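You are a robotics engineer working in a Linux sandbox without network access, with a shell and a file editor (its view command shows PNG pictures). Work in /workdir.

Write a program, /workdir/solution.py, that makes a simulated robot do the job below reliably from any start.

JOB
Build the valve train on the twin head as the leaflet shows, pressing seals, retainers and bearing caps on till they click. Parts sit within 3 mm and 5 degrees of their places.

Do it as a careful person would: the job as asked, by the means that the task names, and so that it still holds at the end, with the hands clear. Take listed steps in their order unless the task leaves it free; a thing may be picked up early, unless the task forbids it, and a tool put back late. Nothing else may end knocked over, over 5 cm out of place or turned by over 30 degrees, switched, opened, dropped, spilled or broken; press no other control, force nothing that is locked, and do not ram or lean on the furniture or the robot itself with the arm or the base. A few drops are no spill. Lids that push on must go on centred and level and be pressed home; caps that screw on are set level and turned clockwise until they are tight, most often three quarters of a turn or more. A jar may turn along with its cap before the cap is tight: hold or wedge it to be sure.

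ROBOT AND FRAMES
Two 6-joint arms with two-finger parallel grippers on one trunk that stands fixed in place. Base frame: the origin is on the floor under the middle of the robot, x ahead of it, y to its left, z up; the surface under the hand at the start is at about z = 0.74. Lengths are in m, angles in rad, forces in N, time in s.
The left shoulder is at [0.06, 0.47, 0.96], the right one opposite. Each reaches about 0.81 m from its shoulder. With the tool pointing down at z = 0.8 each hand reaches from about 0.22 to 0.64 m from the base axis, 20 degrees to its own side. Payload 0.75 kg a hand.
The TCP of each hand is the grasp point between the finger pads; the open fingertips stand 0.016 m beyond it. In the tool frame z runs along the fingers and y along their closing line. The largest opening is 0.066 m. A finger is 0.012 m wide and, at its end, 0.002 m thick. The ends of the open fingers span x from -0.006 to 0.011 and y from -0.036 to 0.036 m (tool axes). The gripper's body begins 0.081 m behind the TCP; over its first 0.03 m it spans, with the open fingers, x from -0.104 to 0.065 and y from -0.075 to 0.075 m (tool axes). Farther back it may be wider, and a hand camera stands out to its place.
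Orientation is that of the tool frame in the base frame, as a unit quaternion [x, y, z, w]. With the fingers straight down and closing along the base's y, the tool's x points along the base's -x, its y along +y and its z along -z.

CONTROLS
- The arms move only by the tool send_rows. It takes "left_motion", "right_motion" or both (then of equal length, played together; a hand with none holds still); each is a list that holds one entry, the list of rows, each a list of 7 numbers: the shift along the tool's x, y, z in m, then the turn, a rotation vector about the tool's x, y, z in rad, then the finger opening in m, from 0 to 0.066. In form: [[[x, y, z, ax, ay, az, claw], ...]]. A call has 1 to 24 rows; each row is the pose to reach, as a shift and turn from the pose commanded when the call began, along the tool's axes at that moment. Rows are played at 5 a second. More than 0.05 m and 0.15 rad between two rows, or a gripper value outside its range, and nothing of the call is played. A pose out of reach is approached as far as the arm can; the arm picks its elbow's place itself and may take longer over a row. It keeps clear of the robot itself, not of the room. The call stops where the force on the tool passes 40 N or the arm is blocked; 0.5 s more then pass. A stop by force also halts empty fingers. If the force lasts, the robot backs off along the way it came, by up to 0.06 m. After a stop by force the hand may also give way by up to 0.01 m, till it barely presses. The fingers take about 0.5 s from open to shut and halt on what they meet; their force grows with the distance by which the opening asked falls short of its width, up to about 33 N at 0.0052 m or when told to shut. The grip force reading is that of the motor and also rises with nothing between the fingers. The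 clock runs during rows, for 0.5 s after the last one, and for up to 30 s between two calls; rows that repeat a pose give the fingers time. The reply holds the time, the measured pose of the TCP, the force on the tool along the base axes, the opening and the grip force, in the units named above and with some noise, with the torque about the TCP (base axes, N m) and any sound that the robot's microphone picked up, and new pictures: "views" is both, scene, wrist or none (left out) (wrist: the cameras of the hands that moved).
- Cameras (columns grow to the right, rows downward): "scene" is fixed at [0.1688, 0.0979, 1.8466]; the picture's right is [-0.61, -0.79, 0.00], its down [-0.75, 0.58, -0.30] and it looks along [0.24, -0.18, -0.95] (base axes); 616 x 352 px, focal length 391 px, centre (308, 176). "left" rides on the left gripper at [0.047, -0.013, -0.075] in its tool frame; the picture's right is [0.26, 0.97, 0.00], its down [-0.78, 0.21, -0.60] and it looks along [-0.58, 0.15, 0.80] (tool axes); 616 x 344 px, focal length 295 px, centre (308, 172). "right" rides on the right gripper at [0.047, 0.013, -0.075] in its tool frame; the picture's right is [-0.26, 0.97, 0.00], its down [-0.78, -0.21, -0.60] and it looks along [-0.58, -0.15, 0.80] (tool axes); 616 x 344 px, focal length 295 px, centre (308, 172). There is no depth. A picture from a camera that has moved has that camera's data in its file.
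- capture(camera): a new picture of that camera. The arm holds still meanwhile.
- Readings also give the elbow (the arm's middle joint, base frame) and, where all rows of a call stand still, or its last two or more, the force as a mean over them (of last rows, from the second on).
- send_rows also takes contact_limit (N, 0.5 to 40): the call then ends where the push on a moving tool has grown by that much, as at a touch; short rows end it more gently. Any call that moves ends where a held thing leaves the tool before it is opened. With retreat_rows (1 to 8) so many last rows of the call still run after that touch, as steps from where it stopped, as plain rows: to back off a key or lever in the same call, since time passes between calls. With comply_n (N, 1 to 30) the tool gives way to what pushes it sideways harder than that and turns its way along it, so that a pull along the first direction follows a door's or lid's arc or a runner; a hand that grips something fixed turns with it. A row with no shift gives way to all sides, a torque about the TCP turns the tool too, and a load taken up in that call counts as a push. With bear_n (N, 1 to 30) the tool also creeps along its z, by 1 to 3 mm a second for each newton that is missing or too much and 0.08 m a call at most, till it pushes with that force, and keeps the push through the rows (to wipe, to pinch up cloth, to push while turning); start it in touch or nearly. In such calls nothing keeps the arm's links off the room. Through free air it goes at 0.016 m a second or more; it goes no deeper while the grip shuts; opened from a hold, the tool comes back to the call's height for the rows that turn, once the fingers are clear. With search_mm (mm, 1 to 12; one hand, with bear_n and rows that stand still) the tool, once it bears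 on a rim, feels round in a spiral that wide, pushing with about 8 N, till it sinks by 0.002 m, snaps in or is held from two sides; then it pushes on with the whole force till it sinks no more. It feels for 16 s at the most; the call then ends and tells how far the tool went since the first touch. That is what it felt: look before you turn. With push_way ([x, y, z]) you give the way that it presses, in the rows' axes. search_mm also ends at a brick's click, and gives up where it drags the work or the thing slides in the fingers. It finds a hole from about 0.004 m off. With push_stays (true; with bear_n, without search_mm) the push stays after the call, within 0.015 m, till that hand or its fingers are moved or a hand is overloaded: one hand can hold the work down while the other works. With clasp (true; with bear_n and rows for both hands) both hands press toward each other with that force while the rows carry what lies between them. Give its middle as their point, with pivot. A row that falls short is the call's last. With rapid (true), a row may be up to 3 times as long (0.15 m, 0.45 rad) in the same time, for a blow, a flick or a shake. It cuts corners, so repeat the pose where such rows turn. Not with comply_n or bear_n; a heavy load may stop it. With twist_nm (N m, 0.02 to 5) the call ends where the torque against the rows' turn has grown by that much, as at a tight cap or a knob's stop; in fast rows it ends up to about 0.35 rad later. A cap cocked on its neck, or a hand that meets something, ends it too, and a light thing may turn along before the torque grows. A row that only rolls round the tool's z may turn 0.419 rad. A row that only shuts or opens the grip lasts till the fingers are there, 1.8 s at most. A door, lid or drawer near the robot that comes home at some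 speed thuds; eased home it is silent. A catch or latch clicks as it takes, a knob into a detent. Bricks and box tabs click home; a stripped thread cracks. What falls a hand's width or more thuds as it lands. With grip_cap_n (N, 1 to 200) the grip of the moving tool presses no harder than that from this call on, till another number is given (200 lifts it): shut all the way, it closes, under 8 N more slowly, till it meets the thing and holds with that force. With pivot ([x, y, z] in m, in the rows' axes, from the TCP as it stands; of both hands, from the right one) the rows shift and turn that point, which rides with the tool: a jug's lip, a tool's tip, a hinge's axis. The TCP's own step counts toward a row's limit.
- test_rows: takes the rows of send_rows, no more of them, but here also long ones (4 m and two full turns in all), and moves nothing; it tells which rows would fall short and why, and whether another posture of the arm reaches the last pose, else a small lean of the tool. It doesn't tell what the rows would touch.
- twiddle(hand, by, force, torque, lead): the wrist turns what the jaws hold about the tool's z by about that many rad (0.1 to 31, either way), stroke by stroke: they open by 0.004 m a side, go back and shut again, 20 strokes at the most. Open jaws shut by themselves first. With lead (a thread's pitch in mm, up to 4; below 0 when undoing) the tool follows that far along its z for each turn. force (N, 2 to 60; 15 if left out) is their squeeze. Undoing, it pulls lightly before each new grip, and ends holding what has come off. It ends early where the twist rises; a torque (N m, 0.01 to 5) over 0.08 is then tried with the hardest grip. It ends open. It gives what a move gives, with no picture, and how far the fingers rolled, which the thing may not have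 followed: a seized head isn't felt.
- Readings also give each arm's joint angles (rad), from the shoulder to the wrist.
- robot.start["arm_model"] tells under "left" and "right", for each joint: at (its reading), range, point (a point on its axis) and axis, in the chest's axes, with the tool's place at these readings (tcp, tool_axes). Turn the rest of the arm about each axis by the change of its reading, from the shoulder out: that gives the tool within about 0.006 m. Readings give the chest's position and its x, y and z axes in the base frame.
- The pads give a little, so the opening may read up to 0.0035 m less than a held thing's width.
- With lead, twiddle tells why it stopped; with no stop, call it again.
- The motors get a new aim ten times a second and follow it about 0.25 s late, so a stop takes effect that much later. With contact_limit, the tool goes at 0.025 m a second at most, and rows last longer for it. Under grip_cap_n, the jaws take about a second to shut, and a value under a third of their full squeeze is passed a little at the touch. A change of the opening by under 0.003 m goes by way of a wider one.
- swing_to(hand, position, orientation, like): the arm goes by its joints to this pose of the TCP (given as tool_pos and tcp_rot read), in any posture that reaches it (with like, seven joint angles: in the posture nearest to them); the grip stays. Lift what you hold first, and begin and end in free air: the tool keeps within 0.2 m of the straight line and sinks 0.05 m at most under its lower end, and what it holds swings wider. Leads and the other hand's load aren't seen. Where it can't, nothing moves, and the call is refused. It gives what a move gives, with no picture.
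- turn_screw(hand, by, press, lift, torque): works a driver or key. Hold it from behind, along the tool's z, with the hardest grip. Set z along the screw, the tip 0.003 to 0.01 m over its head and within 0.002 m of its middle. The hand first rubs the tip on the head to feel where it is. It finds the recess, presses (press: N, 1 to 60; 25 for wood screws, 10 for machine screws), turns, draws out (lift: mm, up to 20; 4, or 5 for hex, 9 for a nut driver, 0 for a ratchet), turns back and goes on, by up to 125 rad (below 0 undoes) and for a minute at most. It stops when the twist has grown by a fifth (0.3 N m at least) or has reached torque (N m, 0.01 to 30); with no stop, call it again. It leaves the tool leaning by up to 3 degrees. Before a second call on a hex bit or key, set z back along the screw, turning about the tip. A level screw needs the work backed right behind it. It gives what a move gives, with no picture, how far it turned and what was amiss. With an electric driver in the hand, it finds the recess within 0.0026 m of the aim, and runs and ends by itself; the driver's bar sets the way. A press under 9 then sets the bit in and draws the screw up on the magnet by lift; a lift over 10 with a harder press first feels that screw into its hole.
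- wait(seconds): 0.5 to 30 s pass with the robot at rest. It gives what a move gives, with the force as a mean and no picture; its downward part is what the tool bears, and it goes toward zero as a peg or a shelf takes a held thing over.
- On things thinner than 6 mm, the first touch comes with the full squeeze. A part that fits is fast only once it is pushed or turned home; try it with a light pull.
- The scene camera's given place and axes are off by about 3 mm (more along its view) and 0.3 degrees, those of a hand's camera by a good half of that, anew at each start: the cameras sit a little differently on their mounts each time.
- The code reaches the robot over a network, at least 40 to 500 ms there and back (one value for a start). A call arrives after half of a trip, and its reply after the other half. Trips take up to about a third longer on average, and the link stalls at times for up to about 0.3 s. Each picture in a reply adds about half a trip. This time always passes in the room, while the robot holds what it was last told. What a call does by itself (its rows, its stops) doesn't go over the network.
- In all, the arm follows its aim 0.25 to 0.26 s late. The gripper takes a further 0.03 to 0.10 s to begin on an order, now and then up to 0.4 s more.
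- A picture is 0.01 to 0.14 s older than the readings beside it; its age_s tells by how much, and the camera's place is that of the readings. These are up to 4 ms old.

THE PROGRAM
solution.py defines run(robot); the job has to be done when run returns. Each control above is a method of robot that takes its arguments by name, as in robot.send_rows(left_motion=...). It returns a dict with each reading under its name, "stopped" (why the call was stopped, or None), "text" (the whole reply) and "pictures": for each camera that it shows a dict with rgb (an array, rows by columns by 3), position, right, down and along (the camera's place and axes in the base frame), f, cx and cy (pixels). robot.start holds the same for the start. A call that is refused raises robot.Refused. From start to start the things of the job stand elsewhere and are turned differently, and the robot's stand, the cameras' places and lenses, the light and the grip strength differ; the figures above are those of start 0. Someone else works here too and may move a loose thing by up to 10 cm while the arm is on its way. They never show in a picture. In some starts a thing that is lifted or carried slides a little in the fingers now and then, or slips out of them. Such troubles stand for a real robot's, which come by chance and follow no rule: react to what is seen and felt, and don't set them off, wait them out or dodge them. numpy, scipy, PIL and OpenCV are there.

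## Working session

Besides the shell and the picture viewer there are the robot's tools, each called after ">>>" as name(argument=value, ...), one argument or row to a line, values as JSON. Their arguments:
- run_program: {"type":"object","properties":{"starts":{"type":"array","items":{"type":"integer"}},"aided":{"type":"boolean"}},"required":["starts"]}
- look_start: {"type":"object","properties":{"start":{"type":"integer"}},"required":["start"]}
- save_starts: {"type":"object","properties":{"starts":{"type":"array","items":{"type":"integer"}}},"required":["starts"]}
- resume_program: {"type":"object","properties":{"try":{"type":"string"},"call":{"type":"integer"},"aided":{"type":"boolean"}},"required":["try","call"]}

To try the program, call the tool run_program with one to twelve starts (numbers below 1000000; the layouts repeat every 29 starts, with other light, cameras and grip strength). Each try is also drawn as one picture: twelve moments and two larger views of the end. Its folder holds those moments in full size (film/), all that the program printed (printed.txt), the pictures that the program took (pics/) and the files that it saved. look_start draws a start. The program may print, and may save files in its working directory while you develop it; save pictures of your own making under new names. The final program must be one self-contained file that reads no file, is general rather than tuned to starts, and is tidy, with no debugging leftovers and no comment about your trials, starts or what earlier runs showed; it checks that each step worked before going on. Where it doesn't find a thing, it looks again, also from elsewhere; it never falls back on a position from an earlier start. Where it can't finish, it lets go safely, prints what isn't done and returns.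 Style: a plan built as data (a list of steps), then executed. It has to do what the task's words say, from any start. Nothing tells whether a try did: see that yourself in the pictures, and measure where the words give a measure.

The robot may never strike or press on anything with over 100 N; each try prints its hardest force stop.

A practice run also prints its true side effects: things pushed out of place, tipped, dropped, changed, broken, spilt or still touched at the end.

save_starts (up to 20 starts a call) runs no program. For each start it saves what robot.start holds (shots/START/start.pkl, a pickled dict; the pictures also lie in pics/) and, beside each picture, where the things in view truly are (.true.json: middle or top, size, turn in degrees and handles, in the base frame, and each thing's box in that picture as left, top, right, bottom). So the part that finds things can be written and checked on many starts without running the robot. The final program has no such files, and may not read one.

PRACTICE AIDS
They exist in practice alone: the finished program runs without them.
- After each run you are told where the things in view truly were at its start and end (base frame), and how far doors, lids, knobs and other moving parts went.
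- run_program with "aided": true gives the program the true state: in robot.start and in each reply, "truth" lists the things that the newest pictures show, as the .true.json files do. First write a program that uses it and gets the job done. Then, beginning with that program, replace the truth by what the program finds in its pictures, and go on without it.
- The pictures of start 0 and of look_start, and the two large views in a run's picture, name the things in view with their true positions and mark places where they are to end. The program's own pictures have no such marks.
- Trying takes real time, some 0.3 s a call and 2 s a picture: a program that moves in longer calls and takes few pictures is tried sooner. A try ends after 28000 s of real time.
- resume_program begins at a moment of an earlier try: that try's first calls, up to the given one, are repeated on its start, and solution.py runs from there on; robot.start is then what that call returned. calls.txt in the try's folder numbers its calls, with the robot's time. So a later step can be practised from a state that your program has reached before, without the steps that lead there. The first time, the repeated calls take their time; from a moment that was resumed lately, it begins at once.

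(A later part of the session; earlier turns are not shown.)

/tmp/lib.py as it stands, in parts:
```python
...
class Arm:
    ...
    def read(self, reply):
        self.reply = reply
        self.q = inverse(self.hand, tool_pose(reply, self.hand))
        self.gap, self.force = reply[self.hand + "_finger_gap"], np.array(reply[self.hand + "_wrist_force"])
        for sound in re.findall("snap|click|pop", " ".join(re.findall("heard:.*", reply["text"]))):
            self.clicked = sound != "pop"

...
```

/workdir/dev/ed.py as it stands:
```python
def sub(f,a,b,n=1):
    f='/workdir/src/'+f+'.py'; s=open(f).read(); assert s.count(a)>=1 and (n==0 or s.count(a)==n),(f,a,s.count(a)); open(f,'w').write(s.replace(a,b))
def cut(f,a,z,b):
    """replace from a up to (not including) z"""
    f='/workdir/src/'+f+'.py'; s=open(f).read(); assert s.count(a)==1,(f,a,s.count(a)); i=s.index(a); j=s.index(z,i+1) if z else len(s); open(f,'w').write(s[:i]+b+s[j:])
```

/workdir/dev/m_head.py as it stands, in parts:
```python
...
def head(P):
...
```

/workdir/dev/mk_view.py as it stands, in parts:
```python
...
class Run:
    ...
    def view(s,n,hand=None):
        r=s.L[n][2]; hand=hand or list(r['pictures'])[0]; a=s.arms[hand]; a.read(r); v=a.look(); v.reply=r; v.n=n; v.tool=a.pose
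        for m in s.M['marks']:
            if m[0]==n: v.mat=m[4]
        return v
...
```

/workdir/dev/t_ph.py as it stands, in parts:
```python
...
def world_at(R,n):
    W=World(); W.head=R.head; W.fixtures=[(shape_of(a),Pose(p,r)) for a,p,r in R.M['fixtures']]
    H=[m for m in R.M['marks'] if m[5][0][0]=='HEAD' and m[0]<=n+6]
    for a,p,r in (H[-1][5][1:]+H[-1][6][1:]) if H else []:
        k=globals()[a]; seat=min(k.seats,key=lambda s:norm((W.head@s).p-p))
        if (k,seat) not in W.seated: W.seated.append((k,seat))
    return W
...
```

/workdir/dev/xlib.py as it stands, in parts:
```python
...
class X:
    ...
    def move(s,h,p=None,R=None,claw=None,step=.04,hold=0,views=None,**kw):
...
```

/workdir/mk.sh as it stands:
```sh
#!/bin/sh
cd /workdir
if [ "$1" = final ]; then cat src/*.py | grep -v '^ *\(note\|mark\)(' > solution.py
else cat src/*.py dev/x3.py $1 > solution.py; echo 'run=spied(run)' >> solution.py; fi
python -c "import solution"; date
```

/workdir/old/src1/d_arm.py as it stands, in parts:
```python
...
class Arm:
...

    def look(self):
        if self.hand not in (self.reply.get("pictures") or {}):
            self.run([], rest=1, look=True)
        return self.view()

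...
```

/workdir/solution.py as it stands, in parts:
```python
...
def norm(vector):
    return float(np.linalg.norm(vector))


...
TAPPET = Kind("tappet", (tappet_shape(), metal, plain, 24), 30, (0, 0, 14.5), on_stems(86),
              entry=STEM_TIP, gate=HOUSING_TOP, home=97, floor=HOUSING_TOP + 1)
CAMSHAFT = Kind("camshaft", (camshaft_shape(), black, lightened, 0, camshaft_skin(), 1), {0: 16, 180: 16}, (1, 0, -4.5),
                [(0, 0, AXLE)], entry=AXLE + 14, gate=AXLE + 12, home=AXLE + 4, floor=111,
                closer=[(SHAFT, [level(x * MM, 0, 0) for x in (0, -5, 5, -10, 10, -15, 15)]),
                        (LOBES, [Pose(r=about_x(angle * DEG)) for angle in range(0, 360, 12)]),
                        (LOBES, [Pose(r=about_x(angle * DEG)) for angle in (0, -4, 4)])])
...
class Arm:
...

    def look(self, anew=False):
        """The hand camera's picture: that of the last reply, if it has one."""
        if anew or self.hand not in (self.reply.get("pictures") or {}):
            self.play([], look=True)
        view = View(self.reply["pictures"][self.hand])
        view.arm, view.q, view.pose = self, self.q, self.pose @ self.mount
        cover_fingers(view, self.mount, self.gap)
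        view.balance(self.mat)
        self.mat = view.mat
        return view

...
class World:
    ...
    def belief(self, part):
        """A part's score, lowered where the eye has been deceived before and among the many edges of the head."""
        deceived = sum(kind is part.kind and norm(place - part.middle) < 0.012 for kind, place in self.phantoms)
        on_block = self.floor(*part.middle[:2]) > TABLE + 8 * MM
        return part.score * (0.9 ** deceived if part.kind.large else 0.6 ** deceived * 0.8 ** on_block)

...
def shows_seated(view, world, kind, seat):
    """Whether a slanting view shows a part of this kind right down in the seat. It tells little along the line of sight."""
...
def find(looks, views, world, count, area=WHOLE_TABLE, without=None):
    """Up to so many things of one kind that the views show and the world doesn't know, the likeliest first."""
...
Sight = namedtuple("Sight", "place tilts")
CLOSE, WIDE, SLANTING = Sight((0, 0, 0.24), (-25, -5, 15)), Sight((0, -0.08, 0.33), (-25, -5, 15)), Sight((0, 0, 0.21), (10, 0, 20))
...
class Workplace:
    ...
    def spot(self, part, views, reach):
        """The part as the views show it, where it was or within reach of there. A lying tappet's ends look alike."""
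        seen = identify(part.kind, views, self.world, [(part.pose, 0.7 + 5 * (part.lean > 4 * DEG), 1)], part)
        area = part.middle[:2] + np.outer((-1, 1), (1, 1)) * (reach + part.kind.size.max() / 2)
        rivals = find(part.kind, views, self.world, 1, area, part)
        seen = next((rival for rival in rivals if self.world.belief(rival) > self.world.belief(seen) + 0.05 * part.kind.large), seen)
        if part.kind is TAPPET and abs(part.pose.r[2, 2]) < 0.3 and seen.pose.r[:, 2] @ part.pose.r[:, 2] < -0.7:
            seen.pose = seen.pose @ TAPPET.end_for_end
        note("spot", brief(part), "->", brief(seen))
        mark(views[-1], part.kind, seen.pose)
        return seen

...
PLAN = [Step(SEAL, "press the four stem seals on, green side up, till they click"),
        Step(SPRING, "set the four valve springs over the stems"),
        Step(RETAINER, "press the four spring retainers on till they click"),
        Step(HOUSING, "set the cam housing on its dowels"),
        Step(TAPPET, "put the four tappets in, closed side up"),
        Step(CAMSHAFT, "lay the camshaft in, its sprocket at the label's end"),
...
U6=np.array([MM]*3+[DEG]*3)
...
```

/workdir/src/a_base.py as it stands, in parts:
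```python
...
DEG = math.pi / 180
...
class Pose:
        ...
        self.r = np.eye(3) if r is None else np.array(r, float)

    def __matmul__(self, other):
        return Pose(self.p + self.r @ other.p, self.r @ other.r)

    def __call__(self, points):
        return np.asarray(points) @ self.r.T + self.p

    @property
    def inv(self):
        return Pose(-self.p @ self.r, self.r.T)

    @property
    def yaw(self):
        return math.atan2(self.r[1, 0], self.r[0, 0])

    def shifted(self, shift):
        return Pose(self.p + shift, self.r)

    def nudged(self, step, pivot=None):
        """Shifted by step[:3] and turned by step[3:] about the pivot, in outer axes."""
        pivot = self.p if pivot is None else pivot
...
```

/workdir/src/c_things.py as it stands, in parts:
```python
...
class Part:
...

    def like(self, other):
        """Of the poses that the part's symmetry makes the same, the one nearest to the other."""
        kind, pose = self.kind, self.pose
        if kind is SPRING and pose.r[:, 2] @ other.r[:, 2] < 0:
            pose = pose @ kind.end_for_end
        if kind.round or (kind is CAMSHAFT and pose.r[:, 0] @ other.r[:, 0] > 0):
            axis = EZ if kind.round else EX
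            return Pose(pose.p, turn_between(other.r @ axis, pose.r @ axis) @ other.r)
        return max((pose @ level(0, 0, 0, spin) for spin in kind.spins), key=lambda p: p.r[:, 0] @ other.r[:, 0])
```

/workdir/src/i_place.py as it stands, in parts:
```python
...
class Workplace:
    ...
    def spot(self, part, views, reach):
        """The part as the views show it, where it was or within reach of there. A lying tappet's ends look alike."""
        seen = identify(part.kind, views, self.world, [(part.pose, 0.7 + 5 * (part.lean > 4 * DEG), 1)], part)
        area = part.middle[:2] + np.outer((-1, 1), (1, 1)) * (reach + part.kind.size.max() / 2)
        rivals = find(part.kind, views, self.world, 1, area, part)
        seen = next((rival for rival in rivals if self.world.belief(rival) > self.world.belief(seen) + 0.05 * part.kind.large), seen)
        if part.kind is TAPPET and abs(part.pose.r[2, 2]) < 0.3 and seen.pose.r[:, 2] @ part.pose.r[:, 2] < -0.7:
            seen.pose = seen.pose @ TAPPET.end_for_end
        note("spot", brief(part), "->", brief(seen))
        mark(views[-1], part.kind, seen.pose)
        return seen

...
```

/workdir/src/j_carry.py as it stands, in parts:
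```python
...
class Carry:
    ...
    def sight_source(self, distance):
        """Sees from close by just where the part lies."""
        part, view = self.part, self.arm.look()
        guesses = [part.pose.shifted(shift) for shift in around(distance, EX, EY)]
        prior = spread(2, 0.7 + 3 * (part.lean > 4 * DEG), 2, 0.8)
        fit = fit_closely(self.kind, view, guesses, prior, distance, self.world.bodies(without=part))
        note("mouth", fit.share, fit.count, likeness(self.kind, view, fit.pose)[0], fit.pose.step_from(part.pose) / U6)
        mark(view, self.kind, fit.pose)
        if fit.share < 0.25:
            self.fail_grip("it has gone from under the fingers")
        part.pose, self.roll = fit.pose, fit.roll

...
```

View /workdir/v/a.png

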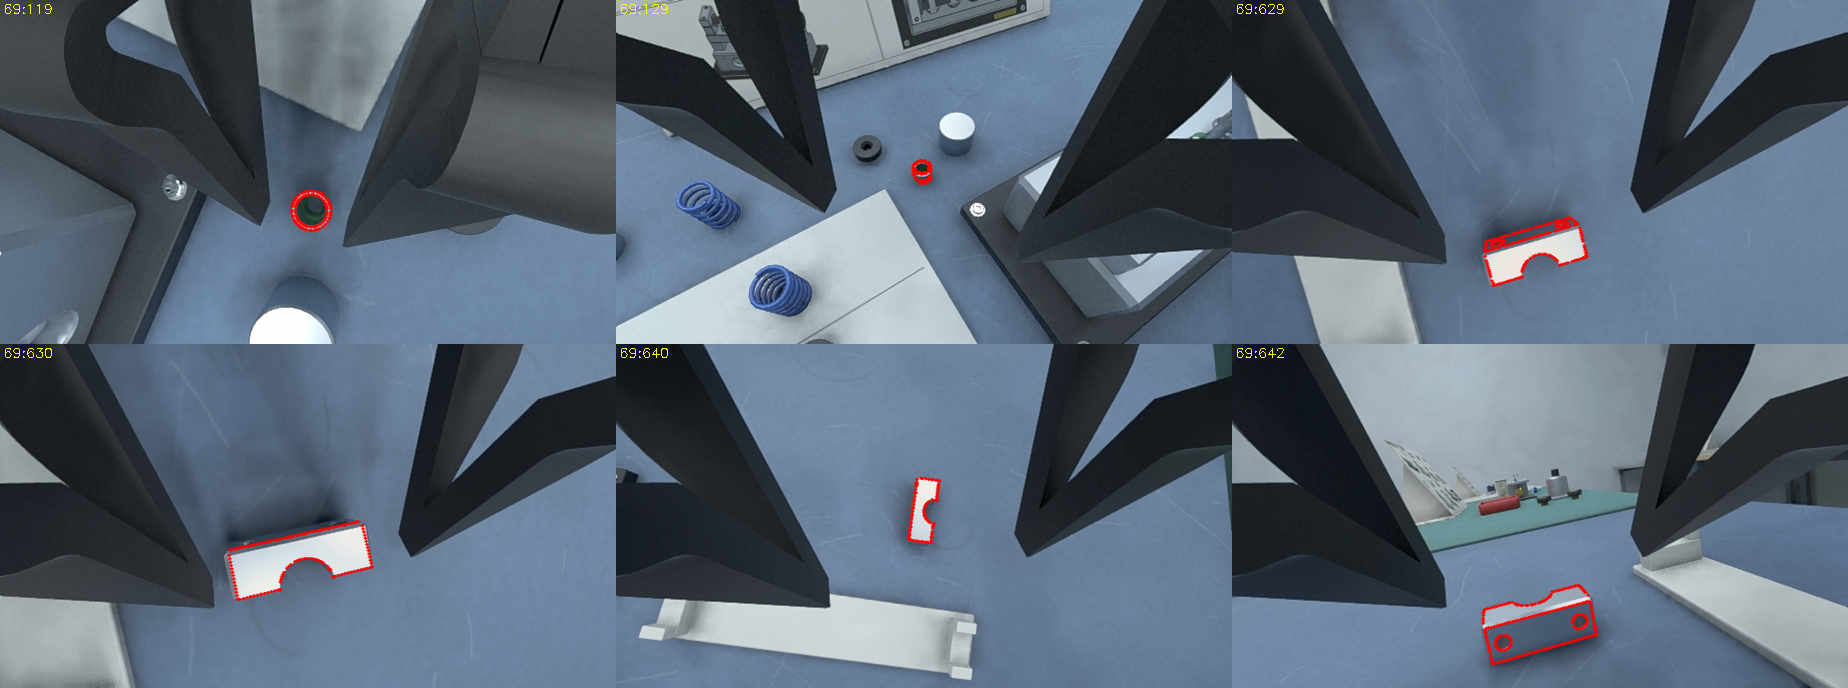

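```bash
cd /workdir && export OMP_NUM_THREADS=1; python - <<'E'
exec(open('/workdir/dev/ed.py').read())
sub('c_things','''    def like(self, other):''','''    @property
    def askew(self):
        """Whether it is propped up, resting neither on an end nor on its side."""
        return abs(math.remainder(self.lean, math.pi / 2)) > 4 * DEG

    def like(self, other):''')
sub('j_carry',"0.7 + 3 * (part.lean > 4 * DEG)","0.7 + 3 * part.askew")
sub('i_place',"0.7 + 5 * (part.lean > 4 * DEG)","0.7 + 5 * part.askew")
E
cat src/a_base.py src/b_hand.py src/f_head.py; sed -n 1,287p src/b_edges.py
```

```text
import copy
import itertools
import math
import re
from collections import namedtuple
from contextlib import suppress
from functools import cached_property

import cv2
import numpy as np
from scipy.optimize import least_squares, linear_sum_assignment
from scipy.spatial.transform import Rotation

cv2.setNumThreads(1)
MM = 1e-3
DEG = math.pi / 180
EX, EY, EZ = np.eye(3)
HANDS = ("left", "right")


class Mishap(Exception):
    """Something did not go as planned."""


class Astray(Mishap):
    """A part is not where it was taken to be."""


# ---------------------------------------------------------------- geometry

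def turn(vector):
    return cv2.Rodrigues(np.asarray(vector, float).reshape(3, 1))[0]


def turn_of(matrix):
    return Rotation.from_matrix(matrix).as_rotvec()


def about_z(angle):
    c, s = math.cos(angle), math.sin(angle)
    return np.array([[c, -s, 0], [s, c, 0], [0, 0, 1.0]])


def about_y(angle):
    c, s = math.cos(angle), math.sin(angle)
    return np.array([[c, 0, s], [0, 1, 0], [-s, 0, c]])


def about_x(angle):
    return turn(angle * EX)


def norm(vector):
    return float(np.linalg.norm(vector))


def unit(vector):
    return np.asarray(vector, float) / (np.linalg.norm(vector, axis=-1, keepdims=True) + 1e-12)


def wrap(angle):
    return (angle + math.pi) % (2 * math.pi) - math.pi


def turn_between(a, b):
    """The shortest turn that takes the direction a to the direction b."""
    axis = np.cross(a, b)
    if norm(axis) < 1e-9:
        axis = np.cross(a, EX if abs(a[0]) < 0.9 else EY) * 1e-9
    return turn(axis / norm(axis) * math.atan2(norm(axis), np.dot(a, b)))


def angle_between(a, b):
    return math.atan2(norm(np.cross(a, b)), np.dot(a, b))


class Pose:
    """A place and a turn; a @ b chains poses, a(points) maps points."""

    def __init__(self, p=(0, 0, 0), r=None):
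        self.p = np.array(p, float)
        self.r = np.eye(3) if r is None else np.array(r, float)

    def __matmul__(self, other):
        return Pose(self.p + self.r @ other.p, self.r @ other.r)

    def __call__(self, points):
        return np.asarray(points) @ self.r.T + self.p

    @property
    def inv(self):
        return Pose(-self.p @ self.r, self.r.T)

    @property
    def yaw(self):
        return math.atan2(self.r[1, 0], self.r[0, 0])

    def shifted(self, shift):
        return Pose(self.p + shift, self.r)

    def nudged(self, step, pivot=None):
        """Shifted by step[:3] and turned by step[3:] about the pivot, in outer axes."""
        pivot = self.p if pivot is None else pivot
        r = turn(step[3:])
        return Pose(pivot + r @ (self.p - pivot) + step[:3], r @ self.r)

    def step_from(self, other):
        return np.r_[self.p - other.p, turn_of(self.r @ other.r.T)]


def level(x, y, z, yaw=0.0):
    return Pose((x, y, z), about_z(yaw))


# ---------------------------------------------------------------- the gripper as its camera sees it

OPEN = 66 * MM
TIP = 16.3 * MM
# Corners of a finger in the tool frame (mm), y counted outward from its half of the opening.
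FAR_TIP, NEAR_TIP, HEEL = (-1.4, 0, 16.3), (8.35, 0, 16.3), (8.35, 2, 16.3)
FAR_ROOT, NEAR_ROOT = (-23.8, 6.3, -45.8), (17.9, 22.6, -30.8)
FINGER_HULLS = (
    [FAR_TIP, NEAR_TIP, HEEL, (-28, 7.5, -58), (-28, 30, -58), (20.5, 28.5, -44), (18, 6, -44)],
    [(21 + 10.3 * math.cos(a), y, -52.5 + 10.3 * math.sin(a)) for a in np.arange(16) * math.pi / 8 for y in (9.5, 25)]
    + [(-28, 9.5, -58), (-28, 30, -58), (28, 30, -62), (-28, 9.5, -85), (-28, 40, -85)])


def on_finger(corners, side, gap):
    return (np.array(corners, float) + (0, gap / MM / 2, 0)) * (1, side, 1)


def finger_edges(gap):
    shape = Shape(1.0)
    for side in (1, -1):
        for a, b, end in ((FAR_TIP, FAR_ROOT, 0.75), (FAR_TIP, NEAR_TIP, 0.9), (HEEL, NEAR_ROOT, 0.75)):
            a, b = on_finger([a, b], side, gap)
            shape.line(a + 0.07 * (b - a), a + end * (b - a))
    return shape


def cover_fingers(view, mount, gap):
    """Marks the pixels that the fingers hide."""
    for side in (1, -1):
        for hull in FINGER_HULLS:
            local = mount.inv(on_finger(hull, side, gap) * MM)
            pixels = local[:, :2] / np.maximum(local[:, 2:], 4 * MM) * view.f + view.centre
            cv2.fillConvexPoly(view.covered, cv2.convexHull(np.rint(pixels).astype(np.int32)), 1)
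    view.covered = cv2.dilate(view.covered, np.ones((5, 5), np.uint8))


def tool_pose(reply, hand):
    return Pose(reply[hand + "_tool_pos"], Rotation.from_quat(reply[hand + "_tcp_rot"]).as_matrix())


def find_mount(reply, hand):
    """The camera's pose in the tool frame, set right by where it sees the fingers."""
    view = View(reply["pictures"][hand])
    view.pose = tool_pose(reply, hand).inv @ view.pose
    edges = finger_edges(reply[hand + "_finger_gap"])
    fit = fit_edges(view, [(edges, Pose())], Pose(), spread(2, 0.15), (16, 10, 5, 3, 2))
    return fit.pose.inv @ view.pose if fit.share > 0.5 else view.pose


# ---------------------------------------------------------------- finding the head, and how the arms err

def blobs(mask, least, most):
    count, labels, stats, centres = cv2.connectedComponentsWithStats(mask.astype(np.uint8))
    return [(centres[i], stats[i, 4]) for i in range(1, count) if least <= stats[i, 4] <= most]


def find_head(view):
    """Fits the head to a picture, starting from each pair of brass valve guides in it."""
    yellow = (view.painted(brass, 0) > 0.4) & (view.covered == 0)
    height, pitch = 70 * MM, (STEMS[1] - STEMS[0]) * MM
    guides = [view.at_height(centre, TABLE + height) for centre, _ in blobs(yellow, 3, 500)]
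    guides = [guide for guide in guides if 0.25 < guide[0] < 0.68 and abs(guide[1]) < 0.45]
    best, tried = Fit(Pose()), []
    for a, b in itertools.permutations(guides, 2):
        stretch = norm(b - a) / pitch
        if abs(stretch - 1) > 0.18 or b[1] > a[1] - pitch / 2:
            continue
        for offset in (-pitch, 0, pitch):
            middle = (a + b) / 2 + unit(b - a) * offset
            if all(norm(middle - other) > 15 * MM for other in tried):
                tried.append(middle)
                middle = view.pose.p + (middle - view.pose.p) / stretch
                guess = Pose(middle - height * EZ, about_z(math.atan2(b[1] - a[1], b[0] - a[0])))
                fit = fit_edges(view, [(HEAD, Pose())], guess, spread(15, 4), (10, 7, 5, 3, 2))
                best = max(best, fit, key=lambda f: f.share)
    return best


class Sighting:
    """The head's pose in the tool's frame, as fitted at one posture."""

    def __init__(self, view, fit):
        self.arm, self.q = view.arm, view.q
        self.head = (view.pose @ view.arm.mount.inv).inv @ fit.pose
        self.pivot = Pose((0, 0, 80 * MM))
        shift = np.eye(6)
        shift[:3, 3:] = -np.cross(np.eye(3), fit.pose.r @ self.pivot.p)
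        doubt = 4 * shift @ np.linalg.inv(fit.weight + spread(30, 8)) @ shift.T + np.linalg.inv(spread(0.5, 0.2))
        self.scale = np.linalg.cholesky(np.linalg.inv(doubt)).T

    def miss(self, errors, head):
        seen = true_pose(self.arm.hand, self.q, errors) @ self.head
        return self.scale @ (seen @ self.pivot).step_from(head @ self.pivot)


def calibrate(arms, sightings):
    """Sets the arms' errors so that all sightings agree on one level head, and returns that head."""
    count = len(ERROR_SPREAD)

    def unpack(x):
        head = level(x[0] * MM, x[1] * MM, TABLE, x[2] * DEG)
        return head, {arm: x[3 + i * count:][:count] * ERROR_SPREAD for i, arm in enumerate(arms)}

    def misses(x):
        head, errors = unpack(x)
        return np.array([s.miss(errors[s.arm], head) for s in sightings])

    seen = [s.arm.pose_at(s.q) @ s.head for s in sightings]
    seen = np.array([(*head.p[:2] / MM, head.yaw / DEG) for head in seen])
    x = np.concatenate([np.median(seen, 0)] + [arm.errors / ERROR_SPREAD for arm in arms])
    trust = np.full((len(sightings), 1), 0.3)
    for _ in range(5):
        x = least_squares(lambda x: np.r_[(trust * misses(x)).ravel(), x[3:]], x, method="lm", max_nfev=150).x
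        trust = (1 + (misses(x) ** 2).sum(1, keepdims=True) / 25) ** -0.5
    head, errors = unpack(x)
    for arm in arms:
        arm.errors = errors[arm]
    return head


def labelled(head, views):
    """The head, turned round if the yellow label shows at its other end."""
    label = np.array([(x, y, 12) for x in range(63, 110, 5) for y in (-55, -52, -49)]) * MM

    def yellowness(pose):
        spots = [(view, view.project(pose(label))) for view in views if view.shows(pose(label)).all()]
        return max((view.sample(pixels, brass, 0).mean() for view, pixels in spots), default=0)

    return max([head, head @ level(0, 0, 0, math.pi)], key=yellowness)


# ---------------------------------------------------------------- wire models

class Shape:
    """Sample points along a thing's edges, and the solids that hide them. Given in mm."""

    def __init__(self, spacing=2.0):
        self.spacing = spacing
        self.points, self.tangents = np.zeros((0, 3)), np.zeros((0, 3))
        self.boxes, self.rods, self.bores, self.flanks = [], [], [], np.zeros((0, 7))

    def _add(self, points, tangents):
        self.points = np.vstack([self.points, points * MM])
        self.tangents = np.vstack([self.tangents, unit(tangents)])

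    def _along(self, a, b):
        n = max(2, int(round(norm(b - a) / self.spacing)))
        return a + np.outer((np.arange(n) + 0.5) / n, b - a)

    def line(self, a, b):
        a, b = np.array(a, float), np.array(b, float)
        points = self._along(a, b)
        self._add(points, np.tile(b - a, (len(points), 1)))

    def rectangle(self, x0, x1, y0, y1, z):
        corners = [(x0, y0, z), (x1, y0, z), (x1, y1, z), (x0, y1, z)]
        for i in range(4):
            self.line(corners[i - 1], corners[i])

    def ring(self, centre, radius, axes=(EX, EY), arc=(0, 360)):
        n = max(10, int(round(radius * (arc[1] - arc[0]) * DEG / self.spacing * 1.3)))
        a = (arc[0] + (np.arange(n) + 0.5) / n * (arc[1] - arc[0]))[:, None] * DEG
        u, v = axes
        self._add(np.array(centre) + radius * (np.cos(a) * u + np.sin(a) * v), np.cos(a) * v - np.sin(a) * u)

    def box(self, x0, x1, y0, y1, z0, z1, edges=""):
        """A solid block; edges names those that show: t(op), b(ottom), u(pright)."""
        self.boxes.append(np.sort([[x0, y0, z0], [x1, y1, z1]], axis=0) * MM)
        if "t" in edges:
            self.rectangle(x0, x1, y0, y1, z1)
        if "b" in edges:
            self.rectangle(x0, x1, y0, y1, z0)
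        if "u" in edges:
            for x in (x0, x1):
                for y in (y0, y1):
                    self.line((x, y, z0), (x, y, z1))

    def rod(self, a, b, radius, edges="s"):
        """A solid cylinder; edges names those that show: s(ides), its ends a and b."""
        a, b = np.array(a, float), np.array(b, float)
        axis = unit(b - a)
        self.rods.append(np.r_[a * MM, axis, norm(b - a) * MM, radius * MM])
        u = unit(np.cross(EY, axis))
        for name, end in (("a", a), ("b", b)):
            if name in edges:
                self.ring(end, radius, (u, np.cross(axis, u)))
        if "s" in edges:
            self.flanks = np.vstack([self.flanks, *(np.r_[point * MM, axis, radius * MM] for point in self._along(a, b))])

    def bore(self, x, radius, z0, z1):
        """An upright hole that can be seen through."""
        self.bores.append(np.array([x, radius, z0, z1]) * MM)
        self.ring((x, 0, z1), radius)

    def outline(self, eye):
        """Edge points and their directions as seen from eye, in the shape's own frame."""
        across = eye - self.flanks[:, :3]
        across -= self.flanks[:, 3:6] * (across * self.flanks[:, 3:6]).sum(1, keepdims=True)
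        seen = np.linalg.norm(across, axis=1) > 1.5 * self.flanks[:, 6]
        across, (spine, axis, radius) = across[seen], np.split(self.flanks[seen], (3, 6), 1)
        sine = radius / np.linalg.norm(across, axis=1, keepdims=True)
        toward, aside = unit(across) * radius * sine, np.cross(axis, unit(across)) * radius * np.sqrt(1 - sine ** 2)
        return np.vstack([self.points, spine + toward + aside, spine + toward - aside]), np.vstack([self.tangents, axis, axis])

    def front(self, points, eye, grow=0.0):
        """How far along the way from each point to the eye (own frame) the last solid ends; -1 where none is met."""
        way = eye - points
        inverse = 1 / np.where(abs(way) < 1e-9, 1e-9, way)
        spans = [(np.zeros((1, len(points))), np.full((1, len(points)), -1.0))]
        if self.boxes:
            boxes = np.array(self.boxes)
            t0 = (boxes[:, None, 0] - grow - points) * inverse
            t1 = (boxes[:, None, 1] + grow - points) * inverse
            spans.append((np.minimum(t0, t1).max(2), np.maximum(t0, t1).min(2)))
        if self.rods:
            rods = np.array(self.rods)
            axis, length, radius = rods[:, 3:6], rods[:, 6:7], rods[:, 7:8] + grow
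            offset = points - rods[:, None, :3]
            h, dh = np.einsum("kni,ki->kn", offset, axis), axis @ way.T
            dh = np.where(abs(dh) < 1e-9, 1e-9, dh)
            a = (way ** 2).sum(1) - dh ** 2 + 1e-12
            b = np.einsum("kni,ni->kn", offset, way) - h * dh
            root = np.sqrt(np.maximum(b * b - a * ((offset ** 2).sum(2) - h * h - radius ** 2), 0))
            t0, t1 = (-grow - h) / dh, (length + grow - h) / dh
            spans.append((np.maximum((-b - root) / a, np.minimum(t0, t1)), np.minimum((root - b) / a, np.maximum(t0, t1))))
        enter, leave = (np.vstack(ends) for ends in zip(*spans))
        last = np.where(np.maximum(enter, 0) < np.minimum(leave, 1), leave, -1).max(0)
        for x, radius, *mouths in self.bores:
            passes = np.array([points + way * np.clip((z - points[:, 2:]) * inverse[:, 2:], 0, 1) for z in mouths])
            last[(np.hypot(passes[..., 0] - x, passes[..., 1]) < radius - grow).all(0)] = -1
        return last

    def distance(self, points):
        """How far each point (own frame) lies outside the solids."""
        nearest = np.full(len(points), np.inf)
        for low, high in self.boxes:
            nearest = np.minimum(nearest, outside(np.maximum(low - points, points - high)))
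        for rod in self.rods:
            offset = points - rod[:3]
            h = offset @ rod[3:6]
            aside = np.sqrt(np.maximum((offset ** 2).sum(1) - h * h, 0))
            nearest = np.minimum(nearest, outside(np.c_[aside - rod[7], np.maximum(-h, h - rod[6])]))
        return nearest

    @cached_property
    def bounds(self):
        corners = [corner for box in self.boxes for corner in box]
        for rod in self.rods:
            width = rod[7] * np.sqrt(np.maximum(1 - rod[3:6] ** 2, 0))
            corners += [end + side * width for end in (rod[:3], rod[:3] + rod[6] * rod[3:6]) for side in (1, -1)]
        return np.min(corners, 0), np.max(corners, 0)


def outside(excess):
    return np.sqrt((np.maximum(excess, 0) ** 2).sum(1)) + np.minimum(excess.max(1), 0)


def hidden(points, eye, bodies, grow=0.0):
    """Which points lie behind or in one of the bodies (shape, pose)."""
    result = np.zeros(len(points), bool)
    for shape, pose in bodies:
        back = pose.inv
        result |= shape.front(back(points), back(eye), grow) >= 0
    return result


# ---------------------------------------------------------------- pictures

MAT_COLOUR = np.array([100.0, 130.0, 165.0])


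def ramp(value, zero, one):
    return np.clip((value - zero) / (one - zero), 0, 1)


def contrast(tone, a, b):
    return (tone[..., a] - tone[..., b]) / (tone[..., a] + tone[..., b] + 20)


# Paints: each turns a picture in nominal light, with so many pixels to the metre, into one that brings something out.

def plain(tone, scale):
    return tone


def lightened(tone, scale):
    return 23 * np.sqrt(tone)


def rubber_edges(tone, scale):
    light = lightened(tone, scale)
    return np.dstack([2.2 * (light[..., 1] - light[..., 2]), 0.8 * light[..., 1]])


def dark(tone, scale):
    return ramp(tone[..., 2], 100, 75)


def bare_mat(tone, scale):
    return ramp(abs(contrast(tone, 2, 0) - 0.23) + abs(contrast(tone, 2, 1) - 0.11), 0.08, 0.05) * (1 - dark(tone, scale))


def rubber(tone, scale):
    return ramp(contrast(tone, 1, 2), -0.06, 0.03) * ramp(contrast(tone, 1, 0), 0.06, 0.14)


def closed_up(image, width):
    size = int(np.clip(width, 3, 35)) | 1
    return cv2.morphologyEx(image, cv2.MORPH_CLOSE, cv2.getStructuringElement(cv2.MORPH_ELLIPSE, (size, size)))


def coil(tone, scale):
    """The blue of springs, closed up between the coils."""
    return closed_up(ramp(contrast(tone, 2, 1), 0.14, 0.25), 11 * MM * scale)


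def wire_edges(tone, scale):
    """The blue of springs, against mat, white and black alike."""
    return 7 * np.clip(tone @ np.float32([0.55, -1, 0.455]), 0, 18)


def coil_edges(tone, scale):
    return closed_up(cv2.GaussianBlur(wire_edges(tone, scale), (0, 0), 0.6), 9 * MM * scale)


def black(tone, scale):
    return ramp(tone[..., 2], 140, 105) * ramp(contrast(tone, 2, 0), 0.23, 0.18) * ramp(contrast(tone, 1, 2), 0.03, 0)


def grey(tone, scale):
    return ramp(contrast(tone, 2, 0), 0.2, 0.14)


def metal(tone, scale):
    return grey(tone, scale) * ramp(tone[..., 1], 75, 105)


def white(tone, scale):
    return grey(tone, scale) * ramp(tone[..., 1], 140, 180)


def brass(tone, scale):
    return ramp(contrast(tone, 0, 2), 0.08, 0.2) * (tone[..., 0] > 0.9 * tone[..., 1])


class View:
    """A picture with its camera's pose (x right, y down, z along)."""

    def __init__(self, picture):
        self.rgb = np.asarray(picture["rgb"], np.uint8)
        self.f = float(picture["f"])
        self.centre = np.array([picture["cx"] - 0.5, picture["cy"] - 0.5])
        u, _, v = np.linalg.svd(np.array([picture["right"], picture["down"], picture["along"]], float).T)
        self.pose = Pose(picture["position"], u @ v)
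        self.covered = np.zeros(self.rgb.shape[:2], np.uint8)
        self.mat = MAT_COLOUR

    def project(self, points):
        local = (np.asarray(points) - self.pose.p) @ self.pose.r
        depth = np.maximum(local[..., 2:], 1e-3)
        return local[..., :2] / depth * self.f + self.centre

    def scale(self, point):
        """Pixels to the metre at a point."""
        return self.f / max((point - self.pose.p) @ self.pose.r[:, 2], 0.02)

    def ray(self, pixels):
        flat = (np.asarray(pixels, float) - self.centre) / self.f
        return np.concatenate([flat, np.ones(flat.shape[:-1] + (1,))], -1) @ self.pose.r.T

    def at_height(self, pixels, z):
        rays = self.ray(pixels)
        return self.pose.p + rays * (z - self.pose.p[2]) / np.minimum(rays[..., 2:], -1e-3)

    def open_at(self, pixels, margin=2):
        """Which pixels lie in the picture and are not behind a finger."""
        h, w = self.covered.shape
        u, v = np.moveaxis(np.rint(np.clip(pixels, -1, 1e4)).astype(int), -1, 0)
        inside = (u >= margin) & (v >= margin) & (u < w - margin) & (v < h - margin)
        return inside & (self.covered[np.clip(v, 0, h - 1), np.clip(u, 0, w - 1)] == 0)

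    def shows(self, points, margin=2):
        return self.open_at(self.project(points), margin)

    def painted(self, paint, scale, low=(0, 0), high=(None, None)):
        tone = self.rgb[low[1]:high[1], low[0]:high[0]] * (MAT_COLOUR / self.mat).astype(np.float32)
        return paint(cv2.GaussianBlur(tone, (0, 0), 0.7), scale)

    def sample(self, pixels, paint, scale):
        """The painted picture at the pixels (rows, ..., 2)."""
        flat, size, margin = pixels.reshape(-1, 2), np.array(self.rgb.shape[1::-1]), 4 + 8 * MM * scale
        low = np.clip(flat.min(0) - margin, 0, size - 2).astype(int)
        image = self.painted(paint, scale, low, np.clip(flat.max(0) + margin, low + 2, size).astype(int))
        places = (pixels - low).astype(np.float32).reshape(len(pixels), -1, 2)
        found = cv2.remap(image, places, None, cv2.INTER_LINEAR, borderMode=cv2.BORDER_REPLICATE)
        return found.reshape(pixels.shape[:-1] + image.shape[2:])

    def balance(self, usual):
        """Takes the mat's colour as the measure of the light; the usual one where little mat shows."""
        pixels = self.rgb[::4, ::4][self.covered[::4, ::4] == 0] + 1.0
        red, green, blue = pixels.T
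        matlike = (blue > 1.35 * red) & (blue < 2.2 * red) & (blue > 1.1 * green) & (blue < 1.5 * green) & (green > 60)
        self.mat = np.median(pixels[matlike], 0) if matlike.sum() > 500 else usual


def edge_profiles(view, pixels, normals, reach, paint, scale):
    """How strong an edge lies across each normal, at whole pixels from -reach to reach."""
    spots = pixels[:, None] + np.arange(-reach - 1, reach + 2)[:, None] * normals[:, None]
    lanes = spots[:, :, None] + np.array([-1, 0, 1])[:, None] * (normals[:, ::-1] * (1, -1))[:, None, None]
    values = view.sample(lanes, paint, scale).reshape(lanes.shape[:3] + (-1,))
    ahead, aside = values[:, 2:] - values[:, :-2], values[:, :, 2] - values[:, :, 0]
    across = np.sqrt(((3 * ahead[:, :, 0] + 10 * ahead[:, :, 1] + 3 * ahead[:, :, 2]) ** 2).mean(2)) / 32
    along = np.sqrt(((3 * aside[:, :-2] + 10 * aside[:, 1:-1] + 3 * aside[:, 2:]) ** 2).mean(2)) / 32
    return across, (along < 0.55 * across + 0.5) & view.open_at(spots[:, 1:-1], 1)
```

```bash
cd /workdir && export OMP_NUM_THREADS=1; python - <<'E'
exec(open('/workdir/dev/ed.py').read())
s=open('/workdir/src/a_base.py').read()
open('/workdir/src/a_base.py','w').write('''"""Builds the valve train on the twin head.

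Both hand cameras survey the table. Wire models fitted to the pictures give the head, the arms' errors and the loose
parts. Then the steps of PLAN, at the end of this file, are done in order. For each part an arm and a grip are chosen,
if need be with a stop on the table to turn it over or hand it across. The part is sighted before it is taken and again
in the fingers, together with its seat, lowered by feel, and checked by its click or by another look.
"""
'''+s)
sub('d_arm','''    def look(self, anew=False):''','''    def look(self):''')
sub('d_arm','''if anew or self.hand not in''','''if self.hand not in''')
E
grep -n "anew=" src/*; ./mk.sh final; wc solution.py; python -m pyflakes solution.py 2>&1 | head; awk 'length>130' solution.py | wc -l; awk 'length>120' solution.py | wc -l; python - <<'E'
import ast,re,collections
s=open('/workdir/solution.py').read(); t=ast.parse(s)
names=collections.Counter(re.findall(r'[A-Za-z_]\w*',s))
for n in ast.walk(t):
    if isinstance(n,(ast.FunctionDef,ast.ClassDef)) and names[n.name]<2: print('unused def',n.name)
    if isinstance(n,ast.FunctionDef):
        loads={x.id for x in ast.walk(n) if isinstance(x,ast.Name) and isinstance(x.ctx,ast.Load)}
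        st={x.id for x in ast.walk(n) if isinstance(x,ast.Name) and isinstance(x.ctx,ast.Store)}|{a.arg for a in n.args.args}
        u=st-loads-{'_','self','scale'}
        if u: print(n.name,u)
for n in t.body:
    if isinstance(n,ast.Assign):
        for x in ast.walk(n):
            if isinstance(x,ast.Name) and isinstance(x.ctx,ast.Store) and names[x.id]<2: print('unused',x.id)
at=collections.Counter((x.attr,type(x.ctx).__name__) for x in ast.walk(t) if isinstance(x,ast.Attribute))
print([a for (a,c) in at if c=='Store' and not at[(a,'Load')]])
print(re.findall(r'.*(?:truth|note|mark\(|brief|open\(|U6).*',s))
E
grep -n "#" solution.py | grep -v "# ----" | cut -c1-170
```

```text
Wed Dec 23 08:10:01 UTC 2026
  2563  15616 121126 solution.py
python3.13: No module named pyflakes
4
33
blobs {'labels'}
unused def __matmul__
unused def __call__
[]
[]
270:# Paints: each turns a picture in nominal light, with so many pixels to the metre, into one that brings something out.
495:# Corners of a finger in the tool frame (mm), y counted outward from its half of the opening.
550:# Where the noses of the camshaft's lobes point in the leaflet, in degrees about its axis from straight up.
841:# The least turn of each joint that is worth taking up its friction for.
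843:# How far off each of the three shifts and three turns may stay in a careful step.
845:# How far off the readings may be: joint zeros, bending under weight, the shoulder's place, the camera's aim.
1085:# The gripper's rail, its edges, the mount behind it and the wrist as balls: x, y, z and radius in the tool frame.
1095:# The burden up to which a shoulder lifts a large part with ease.
1785:    # Each patch: its paint, where it lies (mm), and how much it speaks against the pose to have and to lack the paint.
1903:# Places of the left tool (x, y, z, azimuth, tilt) from which its camera covers its half of the table.
1908:# How those places change from one survey to the next.
1911:# Above everything that lies loose.
1913:# The kinds in the order in which they are looked for: the large and the coloured ones first.
1916:# Ways to look at a thing: where it is in the camera's frame, and the tool's tilts, the best one first.
2122:        # How far a camshaft's lobes are turned about its axis in the hand, and how far the hand is to lean about it.
```

```bash
cd /workdir && export OMP_NUM_THREADS=1; awk 'length>130{print FILENAME": "$0}' src/*.py | grep -v "note(" | cut -c1-220; for f in runs/018_*/notes.txt runs/02*/notes.txt; do grep -B3 -A3 "heard:.*pop" $f | grep -v "travel\|centre" | sed "s|^|${f:5:11} |" | cut -c1-110; done | head -60; cat runs/018_*/notes.txt runs/02*/notes.txt | grep -o "heard: [a-z, ]*" | sort | uniq -c; grep -h cpu runs/022*/notes.txt
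```

```text
src/c_things.py:         self.lattice = np.array(list(itertools.product(*map(np.linspace, low, high, 3 + (self.size // 0.03).astype(int) * self.large))))
src/e_space.py:         costs = np.array([[min(move.cost, self.DETOUR) - 3 * self.world.belief(part) for move in row] for part, row in zip(parts, table)])
src/i_place.py: CLOSE, WIDE, SLANTING = Sight((0, 0, 0.24), (-25, -5, 15)), Sight((0, -0.08, 0.33), (-25, -5, 15)), Sight((0, 0, 0.21), (10, 0, 20))
src/i_place.py:         seen = next((rival for rival in rivals if self.world.belief(rival) > self.world.belief(seen) + 0.05 * part.kind.large), seen)
018_start11 [54 132s] lower 2.39 [-0.2  0.3  0. ] [ 2.4 -3.5  4.1]
018_start11 [55 134s]   ! None heard: snap
018_start11 [55 134s] lower -1.5 [ 0.2  0.  -0.8] [-6.4  6.6  4.9]
018_start11 [56 134s]   ! None heard: pop
018_start11 [62 142s]   ! None heard: snap
018_start11 [65 146s] == stem seal left cost 8.86 tilt 57.64 0.48(326,387,7|93) to [36.9  9.  74.1]
018_start11 --
018_start11 [425 814s] lower -1.04 [ 0.6 -0.7  2. ] [-0.2 -0.7  3.8]
018_start11 [426 816s]   ! None heard: snap
018_start11 [426 816s] lower -1.04 [ 0.5 -0.6 -1.4] [ 1.4 -2.3  7.7]
018_start11 [427 817s]   ! None heard: pop
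018_start11 [434 826s]   ! None heard: snap
018_start11 [434 826s] press 11.46 [-6.4  7.6  5.9]
018_start11 [437 829s] == spring retainer left cost 2.89 tilt 20.0 0.64(340,293,11|0) to [-21.   0.  95.]
018_start11 --
018_start11 [454 859s] lower -0.67 [ 0.6 -0.7  0.3] [-6.1  8.9  3.6]
018_start11 [455 860s]   ! None heard: snap
018_start11 [455 860s] lower -0.67 [ 0.8 -0.8 -0. ] [ 5.  -5.8  8.1]
018_start11 [456 861s]   ! None heard: pop
018_start11 [461 868s]   ! None heard: snap
018_start11 [465 872s] == spring retainer left cost 5.35 tilt 32.0 0.68(618,127,5|0) to [21.  0. 95.]
018_start33 [334 635s] lower -0.38 [ 0.9 -0.7  0.7] [-6.9 10.7  3.7]
018_start33 [335 636s]   ! None heard: snap
018_start33 [335 636s] lower -0.38 [ 0.5 -0.8 -0.4] [ 2.4 -4.   7.9]
018_start33 [336 638s]   ! None heard: pop
018_start33 [343 647s]   ! None heard: snap
018_start33 [343 647s] press 11.76 [-1.4  2.2  7.7]
018_start33 [346 650s] == spring retainer right cost 6.79 tilt 26.0 0.73(258,181,11|0) to [21.  0. 95.]
018_start33 --
018_start33 [514 975s] MISHAP the arm was stopped on its way
018_start33 [514 975s] == bearing cap right cost 3.63 tilt 20.0 0.66(522,-208,10|0) to [-98.2   0.  123.7]
018_start33 [516 979s]   ! stopped in row 9 (right hand): the force on the tool passed its limit at 48 N (the 
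018_start33 [516 979s] MISHAP the arm was stopped on its way
018_start33 [516 979s] == bearing cap right cost 3.63 tilt 20.0 0.66(522,-208,10|0) to [-98.2   0.  123.7]
018_start34 [536 1038s] lower -1.5 [ 0.1  0.4 -0.7] [0.  1.1 7. ]
018_start34 [537 1040s]   ! None heard: snap
018_start34 [537 1040s] lower -1.5 [ 0.5  0.6 -1.1] [2.3 2.2 9.3]
018_start34 [538 1041s]   ! None heard: pop
018_start34 [545 1051s] press 17.57 [1.2 0.7 9.7]
018_start34 [546 1052s]   ! None heard: snap
018_start34 [546 1052s] press 16.66 [-6.  -3.6 12. ]
018_start35 [62 130s] lower 7.31 [ 0.3 -0.3  4.7] [-7.7  9.   0.4]
018_start35 [63 132s]   ! None heard: snap
018_start35 [63 132s] lower 0.18 [ 0.5 -0.5 -0.9] [-7.2  8.9  3.3]
018_start35 [64 133s]   ! None heard: pop
018_start35 [69 139s]   ! None heard: snap
018_start35 [73 143s] == stem seal left cost 1.87 tilt 4.0 0.71(246,314,6|0) to [-21.   0.  65.]
018_start37 [60 139s] lower 5.33 [ 0.7 -0.2  1.9] [-1.9  4.   1.7]
018_start37 [61 140s]   ! None heard: snap
018_start37 [61 140s] lower -1.5 [ 0.9 -0.7 -0.4] [ 0.8 -1.   6.7]
018_start37 [62 141s]   ! None heard: pop
018_start37 [68 149s]   ! None heard: snap
018_start37 [71 153s] == stem seal left cost 2.34 tilt 20.0 0.77(264,468,6|0) to [63.  0. 65.]
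018_start39 [337 689s] press -0.55 [-2.2 -1.8  7.7]
018_start39 [338 691s]   ! None heard: snap
018_start39 [338 691s] press -0.85 [ 2.4  1.9 11.5]
018_start39 [339 692s]   ! None heard: pop
018_start39 [345 702s]   ! None heard: snap
018_start39 [348 705s] == spring retainer left cost 1.88 tilt 20.0 0.68(581,99,11|0) to [34. -9. 74.]
018_start39 --
     46 heard: pop
      1 heard: pop 
    468 heard: snap
      9 heard: snap 
      2 heard: thud
      3 heard: thud 
[579 903s] cpu 105.3
[628 1092s] cpu 131.63
[494 819s] cpu 103.25
[595 1039s] cpu 113.99
[554 1168s] cpu 109.43
[506 1002s] cpu 104.99
[557 1019s] cpu 101.71
[537 951s] cpu 138.34
[603 1042s] cpu 131.89
[677 1247s] cpu 133.55
[598 1078s] cpu 117.88
[498 912s] cpu 104.61
```

```bash
cd /workdir && export OMP_NUM_THREADS=1; python - <<'E'
import glob,re,collections
C=collections.Counter()
for f in sorted(glob.glob('runs/018_*/notes.txt')+glob.glob('runs/02*/notes.txt')):
    ev=[];kind=None
    for l in list(open(f))+['[0 0s] == end left']:
        n=int(l[1:].split()[0])
        if '] ==' in l:
            seq=tuple(e for e,_ in ev)
            if seq and seq!=('snap',): C[(kind,seq)]+=1
            if seq and (seq[-1]=='pop' or seq[0]=='pop' or kind not in('stem seal','spring retainer','bearing cap')): print(f,kind,ev)
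            kind=re.search(r'== (.*?) (left|right)',l)[1]; ev=[]
        for h in re.findall('heard: ([a-z, ]*)',l)[:1]:
            ev+=[(w,n) for w in re.findall('snap|pop',h)]
print(C)
E
python - <<'E'
exec(open('/workdir/dev/ed.py').read())
sub('f_head',"count, labels, stats","count, _, stats")
sub('c_things',"        self.lattice = np.array(list(itertools.product(*map(np.linspace, low, high, 3 + (self.size // 0.03).astype(int) * self.large))))",
"        counts = 3 + (self.size // 0.03).astype(int) * self.large\n        self.lattice = np.array(list(itertools.product(*map(np.linspace, low, high, counts))))")
sub('e_space',"        costs = np.array([[min(move.cost, self.DETOUR) - 3 * self.world.belief(part) for move in row] for part, row in zip(parts, table)])",
"        costs = np.array([[min(move.cost, self.DETOUR) - 3 * self.world.belief(part) for move in row]\n                          for part, row in zip(parts, table)])")
sub('i_place',"CLOSE, WIDE, SLANTING = Sight((0, 0, 0.24), (-25, -5, 15)), Sight((0, -0.08, 0.33), (-25, -5, 15)), Sight((0, 0, 0.21), (10, 0, 20))",
"CLOSE = Sight((0, 0, 0.24), (-25, -5, 15))\nWIDE = Sight((0, -0.08, 0.33), (-25, -5, 15))\nSLANTING = Sight((0, 0, 0.21), (10, 0, 20))")
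sub('i_place',"""        rivals = find(part.kind, views, self.world, 1, area, part)
        seen = next((rival for rival in rivals if self.world.belief(rival) > self.world.belief(seen) + 0.05 * part.kind.large), seen)
""","""        for rival in find(part.kind, views, self.world, 1, area, part):
            if self.world.belief(rival) > self.world.belief(seen) + 0.05 * part.kind.large:
                seen = rival
""")
E
./mk.sh final; tail -60 solution.py; python - <<'E'
exec(open('/workdir/dev/t_ph.py').read().split("def features")[0])
def note(*a): pass
def mark(*a): pass
U6=1
for run,ns in (('022_start68',(497,519,533,534)),):
    R=Run(run)
    for n in ns:
        v=R.view(n); W=world_at(R,n); p=[m for m in R.M['marks'] if m[0]==n][-1][5][0][1]
        seat=min(TAPPET.seats,key=lambda s:norm((W.head@s).p-p)); W.seated=[x for x in W.seated if x!=(TAPPET,seat) and x[0] is not CAMSHAFT]; print(n,shows_seated(v,W,TAPPET,seat))
E
```

```text
runs/018_start33/notes.txt bearing cap [('pop', 516)]
Counter({('stem seal', ('snap', 'pop', 'snap')): 22, ('spring retainer', ('snap', 'pop', 'snap')): 20, ('bearing cap', ('snap', 'pop', 'snap')): 4, ('bearing cap', ('pop',)): 1})
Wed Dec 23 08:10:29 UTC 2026
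        elif kind.click or not self.place.check_seated(self.part, seat):
            self.world.dropped.add(kind)
            raise Astray("it is not home in its seat")


# ---------------------------------------------------------------- the plan

Step = namedtuple("Step", "kind words")
PLAN = [Step(SEAL, "press the four stem seals on, green side up, till they click"),
        Step(SPRING, "set the four valve springs over the stems"),
        Step(RETAINER, "press the four spring retainers on till they click"),
        Step(HOUSING, "set the cam housing on its dowels"),
        Step(TAPPET, "put the four tappets in, closed side up"),
        Step(CAMSHAFT, "lay the camshaft in, its sprocket at the label's end"),
        Step(CAP, "press the two bearing caps on till they click")]


def install(place, kind):
    """Fills all seats of a kind, looking again and trying again where need be."""
    world, searches = place.world, [place.look_closer, place.look_everywhere] * len(VARIANTS)
    for _ in range(20 + 6 * len(kind.seats)):
        if not world.free_seats(kind):
            return
        try:
            move = Planner(place.arms, world).next_move(kind) if world.loose(kind) else None
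            if move:
                carry_out(place, move)
            elif searches:
                searches.pop(0)(kind)
                place.check_lodged(kind)
            else:
                break
        except Mishap as mishap:
            print(f"{kind.name}: {mishap}")
    if world.free_seats(kind):
        raise Mishap(f"{len(world.free_seats(kind))} of {len(kind.seats)} seats for a {kind.name} are still empty")


def carry_out(place, move):
    carry = Carry(place, move)
    try:
        carry.do()
    except Astray as mishap:
        print(f"{move.part.kind.name}: {mishap}")
        place.seek(move.part, *carry.falls)
        place.check_lodged(move.part.kind)


def run(robot):
    place, steps = Workplace(robot), list(PLAN)
    try:
        place.get_bearings()
        while steps:
            install(place, steps[0].kind)
            print("Done:", steps.pop(0).words)
    except Mishap as mishap:
        print("Giving up:", mishap)
        for step in steps:
            print("Not done:", step.words)
    place.stand_clear()
497 True
519 True
533 False
534 False
```

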